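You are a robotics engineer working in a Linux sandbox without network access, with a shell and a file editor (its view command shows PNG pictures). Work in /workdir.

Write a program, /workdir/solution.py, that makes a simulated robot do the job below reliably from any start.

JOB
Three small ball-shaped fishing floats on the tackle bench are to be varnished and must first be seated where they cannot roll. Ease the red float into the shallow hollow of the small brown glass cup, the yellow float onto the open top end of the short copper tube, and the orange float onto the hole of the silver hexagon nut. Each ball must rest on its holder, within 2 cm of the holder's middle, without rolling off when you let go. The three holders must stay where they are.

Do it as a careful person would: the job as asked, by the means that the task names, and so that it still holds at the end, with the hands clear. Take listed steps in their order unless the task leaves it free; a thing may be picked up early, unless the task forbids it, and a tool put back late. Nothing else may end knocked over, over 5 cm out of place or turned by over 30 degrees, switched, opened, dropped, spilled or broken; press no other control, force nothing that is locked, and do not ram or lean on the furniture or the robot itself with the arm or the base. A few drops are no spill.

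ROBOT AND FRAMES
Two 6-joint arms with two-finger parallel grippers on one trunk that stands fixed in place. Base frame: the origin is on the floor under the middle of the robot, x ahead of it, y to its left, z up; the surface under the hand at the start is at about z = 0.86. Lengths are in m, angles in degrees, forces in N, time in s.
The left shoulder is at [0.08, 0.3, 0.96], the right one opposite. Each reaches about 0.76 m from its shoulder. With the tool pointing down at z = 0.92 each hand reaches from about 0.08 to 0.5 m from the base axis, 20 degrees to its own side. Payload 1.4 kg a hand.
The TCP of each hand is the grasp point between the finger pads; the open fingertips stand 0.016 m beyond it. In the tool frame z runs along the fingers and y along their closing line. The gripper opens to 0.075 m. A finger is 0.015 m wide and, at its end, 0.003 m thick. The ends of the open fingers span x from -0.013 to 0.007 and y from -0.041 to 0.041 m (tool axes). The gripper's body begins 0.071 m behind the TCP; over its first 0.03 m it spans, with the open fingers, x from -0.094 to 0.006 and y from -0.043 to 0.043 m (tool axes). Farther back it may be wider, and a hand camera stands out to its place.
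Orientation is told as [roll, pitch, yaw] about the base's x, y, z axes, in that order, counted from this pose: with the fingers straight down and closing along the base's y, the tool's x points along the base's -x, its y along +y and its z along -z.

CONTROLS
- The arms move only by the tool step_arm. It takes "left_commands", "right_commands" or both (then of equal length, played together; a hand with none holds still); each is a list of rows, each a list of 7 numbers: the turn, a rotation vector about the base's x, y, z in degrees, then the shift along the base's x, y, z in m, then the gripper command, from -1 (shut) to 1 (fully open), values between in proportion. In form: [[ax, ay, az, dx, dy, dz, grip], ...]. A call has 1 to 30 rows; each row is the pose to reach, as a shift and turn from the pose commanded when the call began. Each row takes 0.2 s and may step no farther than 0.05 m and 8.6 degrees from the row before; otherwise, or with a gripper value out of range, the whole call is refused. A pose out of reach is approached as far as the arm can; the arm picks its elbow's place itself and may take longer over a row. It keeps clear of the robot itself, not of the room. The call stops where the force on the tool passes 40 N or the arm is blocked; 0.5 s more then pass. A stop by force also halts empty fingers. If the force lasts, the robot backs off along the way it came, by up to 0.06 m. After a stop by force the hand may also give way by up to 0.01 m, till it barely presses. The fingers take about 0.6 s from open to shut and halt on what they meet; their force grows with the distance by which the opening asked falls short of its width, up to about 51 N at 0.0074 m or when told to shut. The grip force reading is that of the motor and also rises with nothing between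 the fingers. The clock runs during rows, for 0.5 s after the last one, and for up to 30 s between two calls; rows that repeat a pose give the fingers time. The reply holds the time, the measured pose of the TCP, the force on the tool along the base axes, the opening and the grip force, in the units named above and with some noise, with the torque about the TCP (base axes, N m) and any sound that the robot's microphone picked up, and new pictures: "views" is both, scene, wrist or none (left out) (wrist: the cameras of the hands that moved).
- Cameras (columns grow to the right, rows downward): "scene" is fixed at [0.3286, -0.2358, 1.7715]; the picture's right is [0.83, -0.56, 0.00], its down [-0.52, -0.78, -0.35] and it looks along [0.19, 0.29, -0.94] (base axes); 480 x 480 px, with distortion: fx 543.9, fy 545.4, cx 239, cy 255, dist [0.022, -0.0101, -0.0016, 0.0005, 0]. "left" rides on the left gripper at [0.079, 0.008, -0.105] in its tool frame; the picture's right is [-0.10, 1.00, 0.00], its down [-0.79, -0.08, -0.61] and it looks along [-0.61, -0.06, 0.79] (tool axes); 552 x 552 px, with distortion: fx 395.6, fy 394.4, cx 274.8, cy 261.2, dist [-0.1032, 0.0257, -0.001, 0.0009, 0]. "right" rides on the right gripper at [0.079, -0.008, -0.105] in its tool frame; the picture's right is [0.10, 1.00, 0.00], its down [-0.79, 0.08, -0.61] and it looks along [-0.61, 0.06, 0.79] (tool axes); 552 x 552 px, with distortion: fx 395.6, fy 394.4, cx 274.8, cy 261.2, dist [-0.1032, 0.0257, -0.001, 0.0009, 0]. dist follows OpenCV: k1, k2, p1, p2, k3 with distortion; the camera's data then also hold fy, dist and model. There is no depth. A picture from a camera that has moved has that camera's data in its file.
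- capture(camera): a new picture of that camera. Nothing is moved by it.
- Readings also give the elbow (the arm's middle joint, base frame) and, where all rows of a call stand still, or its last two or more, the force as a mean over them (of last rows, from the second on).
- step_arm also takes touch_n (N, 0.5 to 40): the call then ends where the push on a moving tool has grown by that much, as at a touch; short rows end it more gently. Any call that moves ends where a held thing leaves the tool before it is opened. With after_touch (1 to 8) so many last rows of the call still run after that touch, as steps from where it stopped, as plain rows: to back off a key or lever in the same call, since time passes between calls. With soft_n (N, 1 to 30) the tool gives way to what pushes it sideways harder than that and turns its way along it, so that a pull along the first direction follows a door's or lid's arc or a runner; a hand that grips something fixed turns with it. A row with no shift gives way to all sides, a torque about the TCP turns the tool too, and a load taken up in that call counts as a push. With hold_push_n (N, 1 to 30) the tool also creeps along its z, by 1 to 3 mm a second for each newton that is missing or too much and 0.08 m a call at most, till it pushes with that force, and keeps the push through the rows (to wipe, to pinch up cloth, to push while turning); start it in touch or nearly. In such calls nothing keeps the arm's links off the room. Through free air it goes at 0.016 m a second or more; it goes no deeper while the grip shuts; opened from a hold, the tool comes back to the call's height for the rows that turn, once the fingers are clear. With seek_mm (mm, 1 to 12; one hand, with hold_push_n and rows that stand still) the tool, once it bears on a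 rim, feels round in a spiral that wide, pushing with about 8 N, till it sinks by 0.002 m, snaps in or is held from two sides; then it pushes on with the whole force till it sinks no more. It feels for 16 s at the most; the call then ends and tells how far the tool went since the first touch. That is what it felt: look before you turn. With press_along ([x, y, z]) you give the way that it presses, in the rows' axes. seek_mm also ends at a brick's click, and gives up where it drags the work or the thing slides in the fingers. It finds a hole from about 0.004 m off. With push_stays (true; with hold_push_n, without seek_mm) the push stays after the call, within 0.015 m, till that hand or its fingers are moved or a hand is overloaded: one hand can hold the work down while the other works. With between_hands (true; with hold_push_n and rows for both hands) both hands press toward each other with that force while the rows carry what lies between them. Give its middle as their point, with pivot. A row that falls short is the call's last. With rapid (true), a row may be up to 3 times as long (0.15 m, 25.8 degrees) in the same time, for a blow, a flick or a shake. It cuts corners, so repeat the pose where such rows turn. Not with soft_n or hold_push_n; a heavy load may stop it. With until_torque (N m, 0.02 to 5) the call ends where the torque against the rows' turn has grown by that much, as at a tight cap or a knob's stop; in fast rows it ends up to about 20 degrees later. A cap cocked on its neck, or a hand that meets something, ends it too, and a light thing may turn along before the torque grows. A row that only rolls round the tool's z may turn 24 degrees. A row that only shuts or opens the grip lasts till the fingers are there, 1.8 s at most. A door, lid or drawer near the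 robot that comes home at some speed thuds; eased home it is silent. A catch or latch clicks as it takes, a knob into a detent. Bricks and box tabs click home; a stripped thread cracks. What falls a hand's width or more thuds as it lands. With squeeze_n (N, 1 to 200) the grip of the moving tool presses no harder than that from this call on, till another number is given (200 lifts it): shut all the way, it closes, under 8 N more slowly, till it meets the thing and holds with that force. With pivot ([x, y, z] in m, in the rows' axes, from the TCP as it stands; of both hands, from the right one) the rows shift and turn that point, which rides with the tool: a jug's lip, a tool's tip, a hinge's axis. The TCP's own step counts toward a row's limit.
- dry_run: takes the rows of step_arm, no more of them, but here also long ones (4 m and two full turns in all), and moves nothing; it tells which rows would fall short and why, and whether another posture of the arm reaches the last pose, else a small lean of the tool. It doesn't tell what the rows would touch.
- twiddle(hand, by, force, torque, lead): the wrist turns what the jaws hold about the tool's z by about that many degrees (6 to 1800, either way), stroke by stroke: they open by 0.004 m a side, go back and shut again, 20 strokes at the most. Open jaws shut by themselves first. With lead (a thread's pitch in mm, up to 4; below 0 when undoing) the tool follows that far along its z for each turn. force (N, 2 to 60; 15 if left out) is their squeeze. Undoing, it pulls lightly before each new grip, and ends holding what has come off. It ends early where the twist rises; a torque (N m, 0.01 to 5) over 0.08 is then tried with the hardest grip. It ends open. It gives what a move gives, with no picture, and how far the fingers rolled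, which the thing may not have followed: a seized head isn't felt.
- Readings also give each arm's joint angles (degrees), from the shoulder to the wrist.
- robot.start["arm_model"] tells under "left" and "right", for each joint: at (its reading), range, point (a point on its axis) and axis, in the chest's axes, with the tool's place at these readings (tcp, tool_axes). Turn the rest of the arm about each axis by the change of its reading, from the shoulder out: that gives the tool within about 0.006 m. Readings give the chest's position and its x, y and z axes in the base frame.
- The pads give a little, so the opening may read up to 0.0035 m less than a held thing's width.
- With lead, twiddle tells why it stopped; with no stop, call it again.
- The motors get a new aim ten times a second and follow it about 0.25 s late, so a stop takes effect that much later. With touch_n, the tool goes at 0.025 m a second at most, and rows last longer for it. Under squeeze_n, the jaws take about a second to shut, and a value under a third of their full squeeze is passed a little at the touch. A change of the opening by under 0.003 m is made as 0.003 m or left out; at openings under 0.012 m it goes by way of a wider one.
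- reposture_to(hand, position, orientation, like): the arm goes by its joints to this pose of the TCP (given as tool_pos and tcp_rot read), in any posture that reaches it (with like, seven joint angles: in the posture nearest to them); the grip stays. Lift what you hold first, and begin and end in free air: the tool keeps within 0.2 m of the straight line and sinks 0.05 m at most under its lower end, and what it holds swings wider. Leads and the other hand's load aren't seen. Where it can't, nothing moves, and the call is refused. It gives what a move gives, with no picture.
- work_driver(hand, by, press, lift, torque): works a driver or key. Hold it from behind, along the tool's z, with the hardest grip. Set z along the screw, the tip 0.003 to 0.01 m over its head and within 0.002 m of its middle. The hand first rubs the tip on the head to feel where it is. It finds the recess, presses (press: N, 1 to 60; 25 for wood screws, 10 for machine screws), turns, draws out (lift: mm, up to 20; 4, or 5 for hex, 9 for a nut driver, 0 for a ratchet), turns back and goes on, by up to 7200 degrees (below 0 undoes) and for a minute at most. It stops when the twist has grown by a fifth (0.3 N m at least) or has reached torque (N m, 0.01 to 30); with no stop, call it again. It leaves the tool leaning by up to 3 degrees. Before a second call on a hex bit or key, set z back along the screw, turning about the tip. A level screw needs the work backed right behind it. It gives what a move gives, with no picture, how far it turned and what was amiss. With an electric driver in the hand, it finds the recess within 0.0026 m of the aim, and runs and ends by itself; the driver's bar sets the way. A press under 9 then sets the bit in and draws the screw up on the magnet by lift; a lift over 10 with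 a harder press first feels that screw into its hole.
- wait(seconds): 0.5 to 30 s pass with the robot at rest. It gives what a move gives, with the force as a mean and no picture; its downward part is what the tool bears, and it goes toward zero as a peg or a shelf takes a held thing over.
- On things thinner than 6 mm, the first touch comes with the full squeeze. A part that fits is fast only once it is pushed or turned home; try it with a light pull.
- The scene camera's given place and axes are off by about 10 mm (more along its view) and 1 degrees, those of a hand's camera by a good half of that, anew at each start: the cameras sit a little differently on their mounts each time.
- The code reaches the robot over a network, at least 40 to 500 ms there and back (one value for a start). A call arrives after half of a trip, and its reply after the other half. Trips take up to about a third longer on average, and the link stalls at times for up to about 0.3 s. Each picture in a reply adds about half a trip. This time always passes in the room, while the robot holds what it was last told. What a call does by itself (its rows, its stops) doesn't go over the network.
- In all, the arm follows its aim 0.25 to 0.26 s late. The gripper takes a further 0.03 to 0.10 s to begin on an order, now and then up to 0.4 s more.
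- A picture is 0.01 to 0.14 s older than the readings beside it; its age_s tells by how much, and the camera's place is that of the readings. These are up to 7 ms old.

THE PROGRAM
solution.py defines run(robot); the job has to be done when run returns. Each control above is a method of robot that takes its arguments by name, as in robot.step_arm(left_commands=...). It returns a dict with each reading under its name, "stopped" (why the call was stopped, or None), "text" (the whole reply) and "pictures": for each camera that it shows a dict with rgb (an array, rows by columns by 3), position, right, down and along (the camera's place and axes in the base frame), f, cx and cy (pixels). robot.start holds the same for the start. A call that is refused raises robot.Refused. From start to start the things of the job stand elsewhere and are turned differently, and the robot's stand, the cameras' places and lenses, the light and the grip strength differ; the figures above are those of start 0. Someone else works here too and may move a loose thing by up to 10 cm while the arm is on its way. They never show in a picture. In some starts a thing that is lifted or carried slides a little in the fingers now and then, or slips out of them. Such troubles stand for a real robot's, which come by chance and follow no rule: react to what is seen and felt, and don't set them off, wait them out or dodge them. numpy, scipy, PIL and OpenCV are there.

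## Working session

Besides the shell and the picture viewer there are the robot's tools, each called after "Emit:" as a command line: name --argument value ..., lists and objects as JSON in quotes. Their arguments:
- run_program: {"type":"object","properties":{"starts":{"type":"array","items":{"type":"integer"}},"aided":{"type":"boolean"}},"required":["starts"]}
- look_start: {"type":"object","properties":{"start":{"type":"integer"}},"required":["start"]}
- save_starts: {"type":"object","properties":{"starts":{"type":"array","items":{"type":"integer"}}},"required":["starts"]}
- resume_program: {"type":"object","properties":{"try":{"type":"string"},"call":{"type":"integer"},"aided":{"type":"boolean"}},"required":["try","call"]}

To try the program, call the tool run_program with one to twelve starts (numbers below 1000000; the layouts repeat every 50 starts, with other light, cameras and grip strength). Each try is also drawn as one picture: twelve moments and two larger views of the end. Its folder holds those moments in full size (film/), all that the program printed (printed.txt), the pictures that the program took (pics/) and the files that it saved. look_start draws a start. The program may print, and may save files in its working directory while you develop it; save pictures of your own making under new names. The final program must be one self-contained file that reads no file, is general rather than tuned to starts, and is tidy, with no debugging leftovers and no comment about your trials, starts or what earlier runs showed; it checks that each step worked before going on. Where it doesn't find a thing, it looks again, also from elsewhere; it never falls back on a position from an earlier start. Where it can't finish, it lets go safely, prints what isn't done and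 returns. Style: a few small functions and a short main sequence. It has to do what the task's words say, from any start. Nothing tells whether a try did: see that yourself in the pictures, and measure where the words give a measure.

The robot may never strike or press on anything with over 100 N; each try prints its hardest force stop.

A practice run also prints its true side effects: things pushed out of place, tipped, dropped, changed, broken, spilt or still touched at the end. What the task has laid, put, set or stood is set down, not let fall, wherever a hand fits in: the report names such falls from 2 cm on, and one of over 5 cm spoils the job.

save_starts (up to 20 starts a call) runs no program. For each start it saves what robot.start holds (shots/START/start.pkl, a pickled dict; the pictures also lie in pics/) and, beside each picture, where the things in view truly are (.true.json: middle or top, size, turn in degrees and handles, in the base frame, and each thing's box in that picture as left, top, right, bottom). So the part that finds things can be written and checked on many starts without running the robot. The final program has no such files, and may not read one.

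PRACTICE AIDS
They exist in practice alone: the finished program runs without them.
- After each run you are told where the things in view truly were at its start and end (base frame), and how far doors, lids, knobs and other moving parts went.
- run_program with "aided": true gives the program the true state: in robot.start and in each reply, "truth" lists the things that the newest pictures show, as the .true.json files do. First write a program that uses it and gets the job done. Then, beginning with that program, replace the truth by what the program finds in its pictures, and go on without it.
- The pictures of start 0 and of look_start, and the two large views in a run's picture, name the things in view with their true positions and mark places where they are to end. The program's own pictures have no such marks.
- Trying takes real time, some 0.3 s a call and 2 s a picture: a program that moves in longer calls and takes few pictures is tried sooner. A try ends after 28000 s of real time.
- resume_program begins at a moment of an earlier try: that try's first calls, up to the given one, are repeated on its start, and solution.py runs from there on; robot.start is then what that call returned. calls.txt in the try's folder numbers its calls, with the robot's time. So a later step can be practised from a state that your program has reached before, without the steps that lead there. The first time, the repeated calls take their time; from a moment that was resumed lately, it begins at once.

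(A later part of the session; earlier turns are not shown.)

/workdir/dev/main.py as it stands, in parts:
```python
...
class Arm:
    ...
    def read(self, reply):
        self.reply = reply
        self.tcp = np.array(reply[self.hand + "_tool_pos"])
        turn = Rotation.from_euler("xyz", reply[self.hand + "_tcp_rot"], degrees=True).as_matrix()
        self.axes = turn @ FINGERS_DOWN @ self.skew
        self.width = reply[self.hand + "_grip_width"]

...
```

```bash
cd /workdir && cat dev/wrap.py && cat dev/p4.py && ls runs
```

```text
# ---- practice-only logging
import pickle, sys
_run = run
_LOG, _OUT = [], []
def _note(*a): _LOG[-1][1].setdefault('notes', []).append(a)
class _Proxy:
    def __init__(s, r): s.r = r; s.Refused = r.Refused; s.start = r.start; s.keep('start', r.start)
    def keep(s, tag, rep):
        d = {k: v for k, v in rep.items() if k not in ('pictures', 'arm_model')}
        d['pictures'] = {c: dict(p, rgb=cv2.imencode('.png', p['rgb'])[1]) for c, p in (rep.get('pictures') or {}).items()}
        _LOG.append((tag, d)); return rep
    def __getattr__(s, n):
        def call(**kw):
            f = sys._getframe(1); names = []; loc = f.f_locals
            while f.f_code.co_name not in ('run',):
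                if f.f_code.co_name not in ('worked', 'new', '<genexpr>', 'transfer', 'move'): names.append(f.f_code.co_name)
                f = f.f_back
            rep = s.keep('/'.join(names[::-1]), getattr(s.r, n)(**kw))
            h = 'left' if 'left_commands' in kw else 'right' if 'right_commands' in kw else None
            _LOG[-1][1]['hand'] = h
            if h:
                a = loc['self']; _LOG[-1][1]['state'] = dict(aim=np.array(loc['tcp']), hold=a.hold.copy(), skew=a.skew.copy(), mount=a.mount.copy(), colour=a.colour)
                _OUT.append('%d %s %s %s miss %s w%.3f F%s %s' % (len(_LOG) - 1, _LOG[-1][0], h[0], rep[h + '_tool_pos'], np.round((rep[h + '_tool_pos'] - loc['tcp']) * 1000, 1), rep[h + '_grip_width'], rep[h + '_wrist_force'], rep['stopped'] or ''))
            return rep
        return call
def _spy(owner, name, show):
    old = getattr(owner, name) if owner else globals()[name]
    def new(*a, **k):
        r = old(*a, **k); t = show(r, *a)
        if t: _OUT.append('    ' + t)
        return r
    if owner: setattr(owner, name, new)
    else: globals()[name] = new
def _ang(R): return '(h%.0f l%.0f)' % (np.degrees(np.arctan2(R[1, 2], R[0, 2])), np.degrees(np.arccos(-R[2, 2]))) if R is not None else ''
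def _loc(r, v, n, g, d, *a):
    _note('loc', n, r[0], r[1], v.eye.copy(), v.axes.copy(), np.array(g), d, r[2]); return 'locate %s %.2f moved %s' % (n, r[0], np.round((r[1] - g) * 1000, 1))
_spy(View, 'locate', _loc)
_spy(Bench, 'survey', lambda r, b: 'survey %s seated %s shift %s clutter %d' % ({n: p.round(3).tolist() for n, p in b.places.items()}, b.seated, b.shift.round(3), len(b.clutter)))
_spy(Arm, 'see', lambda r, a, n, *x: 'skew %s mount %s %s' % (Rotation.from_matrix(a.skew).as_rotvec(degrees=True).round(1), np.round(a.mount * 1000, 1), stem(r[1]).round(2) if n in HOLDER else ''))
_spy(Arm, 'track_float', lambda r, a: 'hold %s' % np.round(a.hold * 1000, 1))
_spy(None, 'best_transfer', lambda r, *a: 'plan %s cost %.1f %s %s %s' % (a[2], r[0], r[1] and r[1].hand, _ang(r[2]), _ang(r[3])))
_print = print
def print(*a):
    _OUT.append('>> ' + ' '.join(map(str, a)))
    if 'rests' not in str(a): _print(*a)
def run(robot):
    try: _run(_Proxy(robot))
    finally:
        pickle.dump(_LOG, open('log.pkl', 'wb')); open('out.txt', 'w').write('\n'.join(_OUT))
# per placement: truth before/after release; and event list
import sys,glob,pickle,numpy as np
from scipy.spatial.transform import Rotation as R
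np.set_printoptions(precision=1,suppress=True,linewidth=220,formatter={'float':lambda v:'%4.1f'%v})
H={'cup':('caster cup',.888),'tube':('copper coupler',.910),'nut':('hex nut',.886)}
A=[]; V='-v' in sys.argv
for pat in [a for a in sys.argv[1:] if a!='-v']:
  for f in sorted(glob.glob(f'/workdir/runs/{pat}/log.pkl')):
    L=pickle.load(open(f,'rb')); name=f.split('/')[-2][4:]; T0={}
    for tag,d in L:
        for t in d.get('truth',[]):
            if 'centre' in t: T0.setdefault(t['name'],np.array(t['centre']))
    for i,(tag,d) in enumerate(L):
        for t in d.get('truth',[]):
            if 'centre' in t: T0[t['name']]=np.array(t['centre'])
        if 'seat_float/let_go' in tag and 'still' not in L[i+1][0] and 'let_go' not in L[i+1][0]:
            h=d['hand']; k=max(j for j in range(i) if 'close_in' in L[j][0]); p=L[k][1]; tcp=np.array(p[h+'_tool_pos'])
            hol=min(H,key=lambda n:np.linalg.norm((T0[H[n][0]]-tcp)[:2])); c=T0[H[hol][0]].copy(); c[2]=H[hol][1]
            ax=R.from_euler('xyz',p[h+'_tcp_rot'],degrees=True).as_matrix()@np.diag([-1,1,-1.])
            o=ax[:,2]*[1,1,0]; o/=np.linalg.norm(o); B=np.array([o,np.cross([0,0,1],o),[0,0,1]])
            def bob(d):
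                t=min((t for t in d['truth'] if t['name']=='bobber'),key=lambda t:np.linalg.norm(np.array(t['centre'])-c)); return B@(np.array(t['centre'])-c)*1000,t['tilt']
            a,ta=bob(p); b,tb=bob(d); miss=B@(tcp-p['state']['aim'])*1000
            legs=sum('close_in' in L[j][0] for j in range(k-6,k+1))
            A.append(np.r_[a,miss,b])
            if V or np.hypot(*b[:2])>5 or abs(a[2])>3: print(name.ljust(8),i,h[0],hol.ljust(4),'lean %.0f'%np.degrees(np.arccos(-ax[2,2])),'legs',legs,'miss',miss,'held',a,'tilt',ta,'creep',B@(np.array(d[h+'_tool_pos'])-tcp)*1000,'end',b,tb)
A=np.array(A); print(len(A),'held|miss|end mean',A.mean(0),'sd',A.std(0))
002_start0
003_start0
004_start1
004_start2
004_start3
005_start13
005_start16
005_start8
006_start1
006_start11
006_start12
006_start17
006_start18
006_start19
006_start3
006_start4
006_start9
007_start50
007_start52
007_start55
007_start57
011_start0
012_start1
012_start12
012_start2
012_start3
012_start4
012_start5
012_start6
012_start7
013_start1
013_start3
014_start10
014_start11
014_start13
014_start14
014_start15
014_start16
014_start17
014_start18
014_start19
014_start8
014_start9
015_start19
```

```bash
cd /workdir && cat dev/main.py dev/wrap.py > solution.py && python -c "import ast;ast.parse(open('solution.py').read())" && echo ok
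```

```text
ok
```

Emit:
run_program --starts '[10,16,17,19,9,0]' --aided true

```text
start 10: the program ran to its end; ended at 169 s after 66 calls; force stops 0; side effects: none; picture: runs/016_start10/film.png
truly, at the start (base frame, m): bobber middle [0.447, 0.044, 0.876], turned -99.0 degrees; copper coupler middle [0.674, 0.299, 0.877], turned 145.0 degrees; bobber middle [0.447, -0.133, 0.876], turned 61.0 degrees; caster cup middle [0.572, 0.027, 0.866], turned 23.0 degrees; bobber middle [0.408, -0.235, 0.876], turned 10.0 degrees; hex nut middle [0.498, -0.178, 0.865], turned 161.0 degrees; reel cloth middle [0.42, -0.36, 0.86], its own corners [[0.513, -0.457, 0.86], [0.506, -0.257, 0.86], [0.327, -0.263, 0.86], [0.334, -0.463, 0.86]], 100% lying open; paint brush middle [0.434, 0.23, 0.868], turned 90.0 degrees; sanding block middle [0.474, 0.45, 0.875], turned 90.0 degrees; varnish tin middle [0.684, -0.31, 0.895], turned 0.0 degrees; right top tackle chest drawer middle [0.564, -0.109, 0.703], slid to 0.0 (shut 0.0, open 0.385); middle top tackle chest drawer middle [0.565, 0.305, 0.702], slid to 0.0 (shut 0.0, open 0.385); spooler crank middle [0.62, 0.366, 0.977], turned to 0.0 degrees (shut 0.0, open 360.0); battery pack middle [0.77, -0.19, 0.905], turned 0.0 degrees; dock lamp switch middle [0.799, -0.41, 0.938], turned to -0.0 degrees (shut 0.0, open 50.0); charger switch middle [0.7, 0.01, 0.879], turned to -0.0 degrees (shut 0.0, open 50.0)
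truly, at the end (base frame, m): bobber middle [0.674, 0.298, 0.91], turned -34.0 degrees; copper coupler middle [0.674, 0.299, 0.877], turned 145.0 degrees; bobber middle [0.576, 0.026, 0.888], turned 82.0 degrees; caster cup middle [0.572, 0.027, 0.866], turned 23.0 degrees; bobber middle [0.498, -0.178, 0.886], turned 14.0 degrees; reel cloth middle [0.42, -0.36, 0.86], its own corners [[0.513, -0.457, 0.86], [0.506, -0.257, 0.86], [0.327, -0.263, 0.86], [0.334, -0.463, 0.86]], 100% lying open; sanding block middle [0.474, 0.45, 0.875], turned 90.0 degrees; paint brush middle [0.434, 0.23, 0.868], turned 90.0 degrees; spooler crank middle [0.62, 0.366, 0.977], turned to 0.0 degrees (shut 0.0, open 360.0); dock sign middle [0.42, -0.73, 0.88], turned -90.0 degrees; varnish tin middle [0.684, -0.31, 0.895], turned 0.0 degrees; aerator switch middle [0.66, -0.625, 0.891], turned to -0.0 degrees (shut 0.0, open 50.0)
truly, parts that move: right top tackle chest drawer slides from 0 (shut) to 385 (open) mm: 0 at the start, 0 to 0 on the way, 0 at the end; middle top tackle chest drawer slides from 0 (shut) to 385 (open) mm: 0 at the start, 0 to 0 on the way, 0 at the end; spooler crank turns from 0 (shut) to 360 (open) degrees: 0 at the start, 0 to 0 on the way, 0 at the end; dock lamp switch turns from 0 (shut) to 50 (open) degrees: -0 at the start, -0 to -0 on the way, -0 at the end; charger switch turns from 0 (shut) to 50 (open) degrees: -0 at the start, -0 to -0 on the way, -0 at the end; right second tackle chest drawer slides from 0 (shut) to 385 (open) mm: 0 at the start, 0 to 0 on the way, 0 at the end; aerator switch turns from 0 (shut) to 50 (open) degrees: -0 at the start, -0 to -0 on the way, -0 at the end; middle second tackle chest drawer slides from 0 (shut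) to 385 (open) mm: 0 at the start, 0 to 0 on the way, 0 at the end

start 16: the program ran to its end; ended at 180 s after 75 calls; force stops 0; side effects: none; picture: runs/016_start16/film.png
truly, at the start (base frame, m): bobber middle [0.485, 0.074, 0.876], turned -26.0 degrees; copper coupler middle [0.72, 0.186, 0.877], turned 86.0 degrees; bobber middle [0.482, -0.117, 0.876], turned 94.0 degrees; caster cup middle [0.71, -0.039, 0.866], turned 116.0 degrees; bobber middle [0.482, -0.21, 0.876], turned -157.0 degrees; hex nut middle [0.594, -0.045, 0.865], turned -103.0 degrees; paint brush middle [0.48, 0.294, 0.868], turned 90.0 degrees; reel cloth middle [0.52, -0.36, 0.86], its own corners [[0.613, -0.457, 0.86], [0.606, -0.257, 0.86], [0.427, -0.263, 0.86], [0.434, -0.463, 0.86]], 100% lying open; sanding block middle [0.52, 0.514, 0.875], turned 90.0 degrees; middle top tackle chest drawer middle [0.665, 0.305, 0.702], slid to 0.0 (shut 0.0, open 0.385); varnish tin middle [0.73, -0.246, 0.895], turned 0.0 degrees; spooler crank middle [0.72, 0.366, 0.977], turned to 0.0 degrees (shut 0.0, open 360.0); reel spool middle [0.52, 0.64, 0.878], turned -90.0 degrees; right top tackle chest drawer middle [0.664, -0.109, 0.703], slid to 0.0 (shut 0.0, open 0.385); reel spool middle [0.52, 0.73, 0.878], turned -90.0 degrees
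truly, at the end (base frame, m): bobber middle [0.722, 0.188, 0.91], turned -7.0 degrees; copper coupler middle [0.72, 0.186, 0.877], turned 86.0 degrees; bobber middle [0.71, -0.039, 0.888], turned 104.0 degrees; caster cup middle [0.71, -0.039, 0.866], turned 116.0 degrees; bobber middle [0.595, -0.044, 0.886], turned -143.0 degrees; paint brush middle [0.48, 0.294, 0.868], turned 90.0 degrees; sanding block middle [0.52, 0.514, 0.875], turned 90.0 degrees; reel cloth middle [0.52, -0.36, 0.86], its own corners [[0.613, -0.457, 0.86], [0.606, -0.257, 0.86], [0.427, -0.263, 0.86], [0.434, -0.463, 0.86]], 100% lying open; reel spool middle [0.52, 0.64, 0.878], turned -90.0 degrees; reel spool middle [0.52, 0.73, 0.878], turned -90.0 degrees; dock sign middle [0.52, -0.73, 0.88], turned -90.0 degrees; spooler crank middle [0.72, 0.366, 0.977], turned to 0.0 degrees (shut 0.0, open 360.0)
truly, parts that move: middle top tackle chest drawer slides from 0 (shut) to 385 (open) mm: 0 at the start, 0 to 0 on the way, 0 at the end; spooler crank turns from 0 (shut) to 360 (open) degrees: 0 at the start, 0 to 0 on the way, 0 at the end; right top tackle chest drawer slides from 0 (shut) to 385 (open) mm: 0 at the start, 0 to 0 on the way, 0 at the end; charger switch turns from 0 (shut) to 50 (open) degrees: -0 at the start, -0 to -0 on the way, -0 at the end; dock lamp switch turns from 0 (shut) to 50 (open) degrees: -0 at the start, -0 to -0 on the way, -0 at the end; right second tackle chest drawer slides from 0 (shut) to 385 (open) mm: 0 at the start, 0 to 0 on the way, 0 at the end; middle second tackle chest drawer slides from 0 (shut) to 385 (open) mm: 0 at the start, 0 to 0 on the way, 0 at the end
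Setback: the right hand's camera does not see the red float

start 17: the program ran to its end; ended at 152 s after 68 calls; force stops 0; side effects: none; picture: runs/016_start17/film.png
truly, at the start (base frame, m): bobber middle [0.478, -0.02, 0.876], turned -54.0 degrees; copper coupler middle [0.706, 0.124, 0.877], turned -48.0 degrees; bobber middle [0.553, -0.213, 0.876], turned -35.0 degrees; caster cup middle [0.607, 0.058, 0.866], turned -109.0 degrees; bobber middle [0.411, -0.196, 0.876], turned 155.0 degrees; hex nut middle [0.503, -0.228, 0.865], turned 67.0 degrees; reel cloth middle [0.47, -0.36, 0.86], its own corners [[0.563, -0.457, 0.86], [0.556, -0.257, 0.86], [0.377, -0.263, 0.86], [0.384, -0.463, 0.86]], 100% lying open; paint brush middle [0.43, 0.193, 0.868], turned 90.0 degrees; sanding block middle [0.47, 0.413, 0.875], turned 90.0 degrees; varnish tin middle [0.68, -0.347, 0.895], turned 0.0 degrees; right top tackle chest drawer middle [0.614, -0.109, 0.703], slid to 0.0 (shut 0.0, open 0.385); middle top tackle chest drawer middle [0.615, 0.305, 0.702], slid to 0.0 (shut 0.0, open 0.385); spooler crank middle [0.67, 0.366, 0.977], turned to 0.0 degrees (shut 0.0, open 360.0); dock lamp switch middle [0.795, -0.447, 0.938], turned to -0.0 degrees (shut 0.0, open 50.0); battery pack middle [0.82, -0.19, 0.905], turned 0.0 degrees; dock sign middle [0.47, -0.73, 0.88], turned -90.0 degrees
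truly, at the end (base frame, m): bobber middle [0.707, 0.124, 0.91], turned -21.0 degrees; copper coupler middle [0.706, 0.124, 0.877], turned -48.0 degrees; bobber middle [0.609, 0.058, 0.888], turned 47.0 degrees; caster cup middle [0.607, 0.058, 0.866], turned -109.0 degrees; bobber middle [0.503, -0.228, 0.886], turned 147.0 degrees; sanding block middle [0.47, 0.413, 0.875], turned 90.0 degrees; reel cloth middle [0.47, -0.36, 0.86], its own corners [[0.563, -0.457, 0.86], [0.556, -0.257, 0.86], [0.377, -0.263, 0.86], [0.384, -0.463, 0.86]], 100% lying open; paint brush middle [0.43, 0.193, 0.868], turned 90.0 degrees; dock sign middle [0.47, -0.73, 0.88], turned -90.0 degrees; spooler crank middle [0.67, 0.366, 0.977], turned to 0.0 degrees (shut 0.0, open 360.0); varnish tin middle [0.68, -0.347, 0.895], turned 0.0 degrees
truly, parts that move: right top tackle chest drawer slides from 0 (shut) to 385 (open) mm: 0 at the start, 0 to 0 on the way, 0 at the end; middle top tackle chest drawer slides from 0 (shut) to 385 (open) mm: 0 at the start, 0 to 0 on the way, 0 at the end; spooler crank turns from 0 (shut) to 360 (open) degrees: 0 at the start, 0 to 0 on the way, 0 at the end; dock lamp switch turns from 0 (shut) to 50 (open) degrees: -0 at the start, -0 to -0 on the way, -0 at the end; charger switch turns from 0 (shut) to 50 (open) degrees: -0 at the start, -0 to -0 on the way, -0 at the end; right second tackle chest drawer slides from 0 (shut) to 385 (open) mm: 0 at the start, 0 to 0 on the way, 0 at the end

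start 19: the program ran to its end; ended at 163 s after 70 calls; force stops 0; side effects: none; picture: runs/016_start19/film.png
truly, at the start (base frame, m): bobber middle [0.423, 0.077, 0.876], turned 13.0 degrees; copper coupler middle [0.537, 0.329, 0.877], turned -125.0 degrees; bobber middle [0.501, 0.147, 0.876], turned 82.0 degrees; caster cup middle [0.615, 0.183, 0.866], turned -163.0 degrees; bobber middle [0.449, 0.017, 0.876], turned -118.0 degrees; hex nut middle [0.563, 0.069, 0.865], turned 53.0 degrees; paint brush middle [0.43, 0.341, 0.868], turned 90.0 degrees; reel cloth middle [0.47, -0.31, 0.86], its own corners [[0.563, -0.407, 0.86], [0.556, -0.207, 0.86], [0.377, -0.213, 0.86], [0.384, -0.413, 0.86]], 100% lying open; sanding block middle [0.47, 0.561, 0.875], turned 90.0 degrees; middle top tackle chest drawer middle [0.615, 0.355, 0.702], slid to 0.0 (shut 0.0, open 0.385); spooler crank middle [0.67, 0.416, 0.977], turned to 0.0 degrees (shut 0.0, open 360.0); right top tackle chest drawer middle [0.614, -0.059, 0.703], slid to 0.0 (shut 0.0, open 0.385); reel spool middle [0.47, 0.69, 0.878], turned -90.0 degrees; charger switch middle [0.75, 0.06, 0.879], turned to -0.0 degrees (shut 0.0, open 50.0); middle second tackle chest drawer middle [0.615, 0.355, 0.517], slid to 0.0 (shut 0.0, open 0.385)
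truly, at the end (base frame, m): bobber middle [0.537, 0.329, 0.91], turned 48.0 degrees; copper coupler middle [0.537, 0.329, 0.877], turned -125.0 degrees; bobber middle [0.613, 0.185, 0.888], turned 90.0 degrees; caster cup middle [0.615, 0.183, 0.866], turned -163.0 degrees; bobber middle [0.564, 0.069, 0.886], turned -105.0 degrees; hex nut middle [0.564, 0.069, 0.865], turned 53.0 degrees; paint brush middle [0.43, 0.341, 0.868], turned 90.0 degrees; sanding block middle [0.47, 0.561, 0.875], turned 90.0 degrees; reel cloth middle [0.47, -0.31, 0.86], its own corners [[0.563, -0.407, 0.86], [0.556, -0.207, 0.86], [0.377, -0.213, 0.86], [0.384, -0.413, 0.86]], 100% lying open; dock sign middle [0.47, -0.68, 0.88], turned -90.0 degrees; reel spool middle [0.47, 0.69, 0.878], turned -90.0 degrees; spooler crank middle [0.67, 0.416, 0.977], turned to 0.0 degrees (shut 0.0, open 360.0); reel spool middle [0.47, 0.78, 0.878], turned -90.0 degrees
truly, parts that move: middle top tackle chest drawer slides from 0 (shut) to 385 (open) mm: 0 at the start, 0 to 0 on the way, 0 at the end; spooler crank turns from 0 (shut) to 360 (open) degrees: 0 at the start, 0 to 0 on the way, 0 at the end; right top tackle chest drawer slides from 0 (shut) to 385 (open) mm: 0 at the start, 0 to 0 on the way, 0 at the end; charger switch turns from 0 (shut) to 50 (open) degrees: -0 at the start, -0 to -0 on the way, -0 at the end; middle second tackle chest drawer slides from 0 (shut) to 385 (open) mm: 0 at the start, 0 to 0 on the way, 0 at the end; aerator switch turns from 0 (shut) to 50 (open) degrees: -0 at the start, -0 to -0 on the way, -0 at the end; right second tackle chest drawer slides from 0 (shut) to 385 (open) mm: 0 at the start, 0 to 0 on the way, 0 at the end

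start 9: the program ran to its end; ended at 177 s after 68 calls; force stops 0; side effects: none; picture: runs/016_start9/film.png
truly, at the start (base frame, m): bobber middle [0.466, 0.096, 0.876], turned -164.0 degrees; copper coupler middle [0.644, 0.27, 0.877], turned 140.0 degrees; bobber middle [0.507, -0.07, 0.876], turned 109.0 degrees; caster cup middle [0.67, -0.063, 0.866], turned 107.0 degrees; bobber middle [0.485, -0.142, 0.876], turned -103.0 degrees; hex nut middle [0.577, -0.085, 0.865], turned -168.0 degrees; reel cloth middle [0.42, -0.36, 0.86], its own corners [[0.513, -0.457, 0.86], [0.506, -0.257, 0.86], [0.327, -0.263, 0.86], [0.334, -0.463, 0.86]], 100% lying open; paint brush middle [0.38, 0.264, 0.868], turned 90.0 degrees; sanding block middle [0.42, 0.484, 0.875], turned 90.0 degrees; varnish tin middle [0.63, -0.276, 0.895], turned 0.0 degrees; right top tackle chest drawer middle [0.564, -0.109, 0.703], slid to 0.0 (shut 0.0, open 0.385); middle top tackle chest drawer middle [0.565, 0.305, 0.702], slid to 0.0 (shut 0.0, open 0.385); spooler crank middle [0.62, 0.366, 0.977], turned to 0.0 degrees (shut 0.0, open 360.0); battery pack middle [0.77, -0.19, 0.905], turned 0.0 degrees; dock lamp middle [0.771, -0.347, 1.0], turned -90.0 degrees; dock sign middle [0.42, -0.73, 0.88], turned -90.0 degrees
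truly, at the end (base frame, m): bobber middle [0.643, 0.271, 0.91], turned -120.0 degrees; copper coupler middle [0.644, 0.27, 0.877], turned 140.0 degrees; bobber middle [0.671, -0.062, 0.888], turned 135.0 degrees; caster cup middle [0.67, -0.063, 0.866], turned 107.0 degrees; bobber middle [0.58, -0.085, 0.886], turned -101.0 degrees; sanding block middle [0.42, 0.484, 0.875], turned 90.0 degrees; reel cloth middle [0.42, -0.36, 0.86], its own corners [[0.513, -0.457, 0.86], [0.506, -0.257, 0.86], [0.327, -0.263, 0.86], [0.334, -0.463, 0.86]], 100% lying open; paint brush middle [0.38, 0.264, 0.868], turned 90.0 degrees; spooler crank middle [0.62, 0.366, 0.977], turned to 0.0 degrees (shut 0.0, open 360.0); dock sign middle [0.42, -0.73, 0.88], turned -90.0 degrees; varnish tin middle [0.63, -0.276, 0.895], turned 0.0 degrees
truly, parts that move: right top tackle chest drawer slides from 0 (shut) to 385 (open) mm: 0 at the start, 0 to 0 on the way, 0 at the end; middle top tackle chest drawer slides from 0 (shut) to 385 (open) mm: 0 at the start, 0 to 0 on the way, 0 at the end; spooler crank turns from 0 (shut) to 360 (open) degrees: 0 at the start, 0 to 0 on the way, 0 at the end; aerator switch turns from 0 (shut) to 50 (open) degrees: -0 at the start, -0 to -0 on the way, -0 at the end; charger switch turns from 0 (shut) to 50 (open) degrees: -0 at the start, -0 to -0 on the way, -0 at the end; dock lamp switch turns from 0 (shut) to 50 (open) degrees: -0 at the start, -0 to -0 on the way, -0 at the end

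start 0: the program ran to its end; ended at 172 s after 69 calls; force stops 0; side effects: none; picture: runs/016_start0/film.png
truly, at the start (base frame, m): bobber middle [0.513, 0.017, 0.876], turned -57.0 degrees; copper coupler middle [0.602, 0.207, 0.877], turned -142.0 degrees; bobber middle [0.456, -0.014, 0.876], turned -118.0 degrees; caster cup middle [0.583, 0.07, 0.866], turned -81.0 degrees; bobber middle [0.442, -0.264, 0.876], turned -61.0 degrees; hex nut middle [0.623, -0.211, 0.865], turned -179.0 degrees; paint brush middle [0.456, 0.18, 0.868], turned 90.0 degrees; sanding block middle [0.496, 0.4, 0.875], turned 90.0 degrees; reel cloth middle [0.42, -0.41, 0.86], its own corners [[0.513, -0.507, 0.86], [0.506, -0.307, 0.86], [0.327, -0.313, 0.86], [0.334, -0.513, 0.86]], 100% lying open; spooler crank middle [0.62, 0.316, 0.977], turned to 0.0 degrees (shut 0.0, open 360.0); reel spool middle [0.42, 0.59, 0.878], turned -90.0 degrees; right top tackle chest drawer middle [0.564, -0.159, 0.703], slid to 0.0 (shut 0.0, open 0.385); reel spool middle [0.42, 0.68, 0.878], turned -90.0 degrees; varnish tin middle [0.706, -0.36, 0.895], turned 0.0 degrees; middle second tackle chest drawer middle [0.565, 0.255, 0.517], slid to 0.0 (shut 0.0, open 0.385); battery pack middle [0.82, 0.28, 0.905], turned 0.0 degrees
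truly, at the end (base frame, m): bobber middle [0.602, 0.208, 0.91], turned -35.0 degrees; copper coupler middle [0.602, 0.207, 0.877], turned -142.0 degrees; bobber middle [0.585, 0.069, 0.888], turned -105.0 degrees; caster cup middle [0.583, 0.07, 0.866], turned -81.0 degrees; bobber middle [0.624, -0.21, 0.886], turned -25.0 degrees; reel cloth middle [0.42, -0.41, 0.86], its own corners [[0.513, -0.507, 0.86], [0.506, -0.307, 0.86], [0.327, -0.313, 0.86], [0.334, -0.513, 0.86]], 100% lying open; sanding block middle [0.496, 0.4, 0.875], turned 90.0 degrees; reel spool middle [0.42, 0.59, 0.878], turned -90.0 degrees; reel spool middle [0.42, 0.68, 0.878], turned -90.0 degrees; paint brush middle [0.456, 0.18, 0.868], turned 90.0 degrees; spooler crank middle [0.62, 0.316, 0.977], turned to 0.0 degrees (shut 0.0, open 360.0); dock sign middle [0.42, -0.78, 0.88], turned -90.0 degrees; varnish tin middle [0.706, -0.36, 0.895], turned 0.0 degrees
truly, parts that move: spooler crank turns from 0 (shut) to 360 (open) degrees: 0 at the start, 0 to 0 on the way, 0 at the end; right top tackle chest drawer slides from 0 (shut) to 385 (open) mm: 0 at the start, 0 to 0 on the way, 0 at the end; middle second tackle chest drawer slides from 0 (shut) to 385 (open) mm: 0 at the start, 0 to 0 on the way, 0 at the end; middle top tackle chest drawer slides from 0 (shut) to 385 (open) mm: 0 at the start, 0 to 0 on the way, 0 at the end; charger switch turns from 0 (shut) to 50 (open) degrees: -0 at the start, -0 to -0 on the way, -0 at the end; right second tackle chest drawer slides from 0 (shut) to 385 (open) mm: 0 at the start, 0 to 0 on the way, 0 at the end; dock lamp switch turns from 0 (shut) to 50 (open) degrees: -0 at the start, -0 to -0 on the way, -0 at the end
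```

```bash
cd /workdir && export OMP_NUM_THREADS=1 OPENBLAS_NUM_THREADS=1 && python dev/p4.py '016_*' -v && grep -n -B22 -A22 '>> Setback' runs/016_start16/out.txt | cut -c1-260
```

```text
start0   21 l cup  lean 35 legs 5 miss [ 1.4 -0.4  1.3] held [ 2.2 -0.1  1.0] tilt 1 creep [ 0.3  0.7  0.3] end [ 2.2 -0.1  0.0] 0
start0   43 l tube lean 35 legs 5 miss [ 0.6 -0.1  0.3] held [-0.2  1.0  1.0] tilt 2 creep [-0.1  0.2 -2.0] end [-0.2  1.0  0.0] 0
start0   64 r nut  lean 54 legs 5 miss [ 0.9  0.9  1.1] held [ 1.0  1.0  2.0] tilt 2 creep [ 1.9  0.1  1.9] end [ 1.0  1.0  0.0] 0
start10  22 l cup  lean 35 legs 6 miss [ 4.5  0.4  0.0] held [ 4.0  1.1  1.0] tilt 2 creep [ 0.1  1.3 -0.1] end [ 4.0  1.1  0.0] 0
start10  43 l tube lean 44 legs 5 miss [ 1.1 -1.4  0.7] held [ 0.4 -1.4  1.0] tilt 1 creep [-0.8 -1.0  0.2] end [-0.5 -0.9  0.0] 0
start10  63 r nut  lean 31 legs 5 miss [-0.7 -0.3  0.8] held [-1.0  0.2  1.0] tilt 1 creep [ 0.6  0.1  0.2] end [ 0.0  0.0  0.0] 0
start16  28 r cup  lean 58 legs 5 miss [ 0.1  0.0  0.9] held [-1.0  0.2  2.0] tilt 4 creep [ 0.2  0.4 -4.6] end [ 0.0  0.0  0.0] 0
start16  49 l tube lean 52 legs 5 miss [ 0.2 -0.4  1.6] held [ 0.8  2.1  1.0] tilt 4 creep [-0.0  0.1  0.0] end [ 1.7  2.2  0.0] 0
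start16  70 r nut  lean 36 legs 5 miss [ 0.4  0.7  0.9] held [ 1.3  0.4  0.0] tilt 0 creep [ 1.6 -0.7  0.1] end [ 1.3  0.4  0.0] 0
start17  22 r cup  lean 52 legs 5 miss [ 1.6 -0.9  2.4] held [-0.2 -1.4  2.0] tilt 2 creep [-0.3 -0.5  0.2] end [ 1.2 -1.6  0.0] 0
start17  44 l tube lean 60 legs 5 miss [ 0.0  0.5  0.1] held [-1.3  0.6  1.0] tilt 6 creep [ 0.3  0.2  0.3] end [ 1.0  0.3  0.0] 0
start17  65 r nut  lean 34 legs 5 miss [-0.8  0.2  1.3] held [-0.9  1.1  0.0] tilt 1 creep [-0.3  0.4  0.1] end [ 0.0  0.0  0.0] 0
start19  22 l cup  lean 33 legs 5 miss [-1.7  1.3  0.9] held [-1.4  1.8  1.0] tilt 1 creep [-0.0  1.1  0.2] end [-2.4  1.6  0.0] 0
start19  44 l tube lean 34 legs 6 miss [ 0.5  0.2 -0.1] held [ 0.0  0.0  0.0] tilt 0 creep [-0.0 -0.1  0.0] end [ 0.0  0.0  0.0] 0
start19  65 l nut  lean 34 legs 5 miss [-0.4  0.1  0.9] held [ 0.0  0.0  0.0] tilt 0 creep [-0.2  0.8  0.7] end [ 0.0  0.0  0.0] 0
start9   21 r cup  lean 47 legs 5 miss [-0.3  0.6  0.4] held [ 0.4  0.9  0.0] tilt 1 creep [ 1.4 -0.6  0.1] end [ 1.3  0.5  0.0] 0
start9   42 l tube lean 40 legs 5 miss [-0.2  0.8  0.4] held [-0.7  1.2  1.0] tilt 1 creep [-0.1 -1.1  0.5] end [-0.7  1.2  0.0] 0
start9   63 r nut  lean 34 legs 5 miss [ 1.6 -0.4  0.8] held [ 1.8 -0.9  0.0] tilt 1 creep [ 1.8 -0.2  0.0] end [ 2.7 -1.3  0.0] 0
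18 held|miss|end mean [ 0.3  0.4  0.8  0.5  0.1  0.8  0.7  0.3  0.0] sd [ 1.4  0.9  0.7  1.3  0.6  0.6  1.4  0.9  0.0]
1-1 wake l [0.3924, 0.301, 0.9741] miss [-0.7 -0.1 -6.3] w0.075 F[0.4, 0.4, -1.4] 
2-2 wake/park l [0.2914, 0.4298, 0.996] miss [ 1.4 -0.2  6. ] w0.075 F[2.1, -0.1, 0.8] 
3-3 wake r [0.3961, -0.2991, 0.9679] miss [-1.   0.1 -6.4] w0.075 F[-0.3, 0.6, -2.2] 
4-4 wake/park r [0.2906, -0.4307, 0.9964] miss [ 0.6 -0.7  6.4] w0.075 F[1.6, -0.1, 1.6] 
5-    survey {'red': [0.483, -0.109, 0.876], 'cup': [0.714, -0.028, 0.872], 'yellow': [0.486, 0.085, 0.876], 'tube': [0.724, 0.2, 0.894], 'orange': [0.483, -0.203, 0.876], 'nut': [0.598, -0.035, 0.87]} seated set() shift [0. 0. 0.] clutter 682
6-    plan red cost 12.1 right (h24 l52) (h23 l56)
7-6 stand_off r [0.3813, -0.1554, 0.9648] miss [-0.9 -0.7  3.9] w0.075 F[0.2, -0.9, 1.5] 
8-    locate red 1.74 moved [ 1.  -2.9 -8.1]
9-    locate red 1.90 moved [-1.   0.   0.4]
10-    skew [ 2.2 -0.4 -2.8] mount [-7.1 -0.8  6.3] [-0. -0.  1.]
11-    plan red cost 12.2 right (h23 l52) (h22 l56)
12-7 stand_off r [0.3843, -0.1597, 0.9537] miss [-0.2  1.1 -0.8] w0.075 F[-0.6, 1.0, 1.6] 
13-    locate red 1.78 moved [ 0.7 -1.4  0.2]
14-    locate red 1.80 moved [-0.   0.1  0.1]
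15-    skew [ 2.4  0.4 -3.1] mount [-7.  -0.6  6.4] [-0. -0.  1.]
16-8 pick_up/close_in/advance r [0.4258, -0.1449, 0.9322] miss [-1.8 -0.3 -4.2] w0.058 F[-1.7, 0.6, 0.0] 
17-    locate red 1.77 moved [-0.3  0.8  1.7]
18-    locate red 1.81 moved [ 0.9  0.1 -0.1]
19-    skew [ 2.   1.5 -2.5] mount [-7.  -0.6  6.4] [-0. -0.  1.]
20-9 pick_up/close_in/advance r [0.4532, -0.1334, 0.9049] miss [-0.1 -1.2 -0.1] w0.058 F[-7.4, -1.8, 0.5] 
21-    locate red 0.32 moved [-3.3  0.3  3.9]
22:>> Setback: the right hand's camera does not see the red float
23-10 withdraw/clear_away/rise r [0.4578, -0.1317, 0.9387] miss [ 1.6  0.4 -6.5] w0.058 F[-1.9, -0.3, -2.3] 
24-11 withdraw/clear_away/park r [0.2912, -0.4266, 0.9965] miss [1.2 3.4 6.5] w0.075 F[-2.1, 3.3, -3.0] 
25-    survey {'cup': [0.714, -0.028, 0.872], 'tube': [0.724, 0.201, 0.894], 'nut': [0.598, -0.035, 0.87], 'red': [0.546, -0.164, 0.876], 'yellow': [0.486, 0.085, 0.876], 'orange': [0.483, -0.203, 0.876]} seated set() shift [ 0.003 -0.01  -0.008] clutter 682
26-    plan red cost 15.1 right (h4 l52) (h12 l56)
27-13 stand_off r [0.4399, -0.1843, 0.9586] miss [ 0.7 -1.9  5.4] w0.075 F[-0.3, -1.3, 2.0] 
28-    locate red 1.77 moved [-1.2  1.7 -3.8]
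29-    locate red 1.78 moved [-0.9 -0.1  0.2]
30-    skew [ 1.7  0.8 -2.1] mount [-7.1 -0.8  6.5] [-0. -0.  1.]
31-    plan red cost 15.8 right (h5 l52) (h12 l56)
32-14 stand_off r [0.4377, -0.181, 0.9489] miss [-0.6 -0.5 -2.3] w0.075 F[-2.6, -1.6, -0.8] 
33-    locate red 1.73 moved [0.9 0.  0.2]
34-    locate red 1.70 moved [ 1.   0.1 -0.2]
35-    skew [ 1.7  1.6 -2.1] mount [-7.  -0.8  6.4] [-0. -0.  1.]
36-15 pick_up/close_in/advance r [0.4819, -0.1772, 0.9294] miss [-4.  -0.5 -3.3] w0.058 F[-3.7, -0.3, -0.5] 
37-    locate red 1.70 moved [-0.5 -2.   3.2]
38-    locate red 1.70 moved [-1.5 -0.1  0.3]
39-    skew [ 1.7  1.  -2.1] mount [-7.  -0.8  6.4] [-0. -0.  1.]
40-16 pick_up/close_in/advance r [0.5136, -0.1755, 0.9057] miss [0.3 0.6 0.8] w0.058 F[-4.1, -0.9, -0.1] 
41-    locate red 1.87 moved [-0.6  0.3  2. ]
42-    locate red 1.95 moved [ 0.   0.  -0.3]
43-    skew [ 1.6 -1.2 -2.1] mount [-7.  -0.8  6.4] [-0. -0.  1.]
44-17 pick_up/close_in/advance r [0.5295, -0.1746, 0.8909] miss [ 0.4 -0.1  0.3] w0.058 F[-4.8, -0.7, 0.9] 
```

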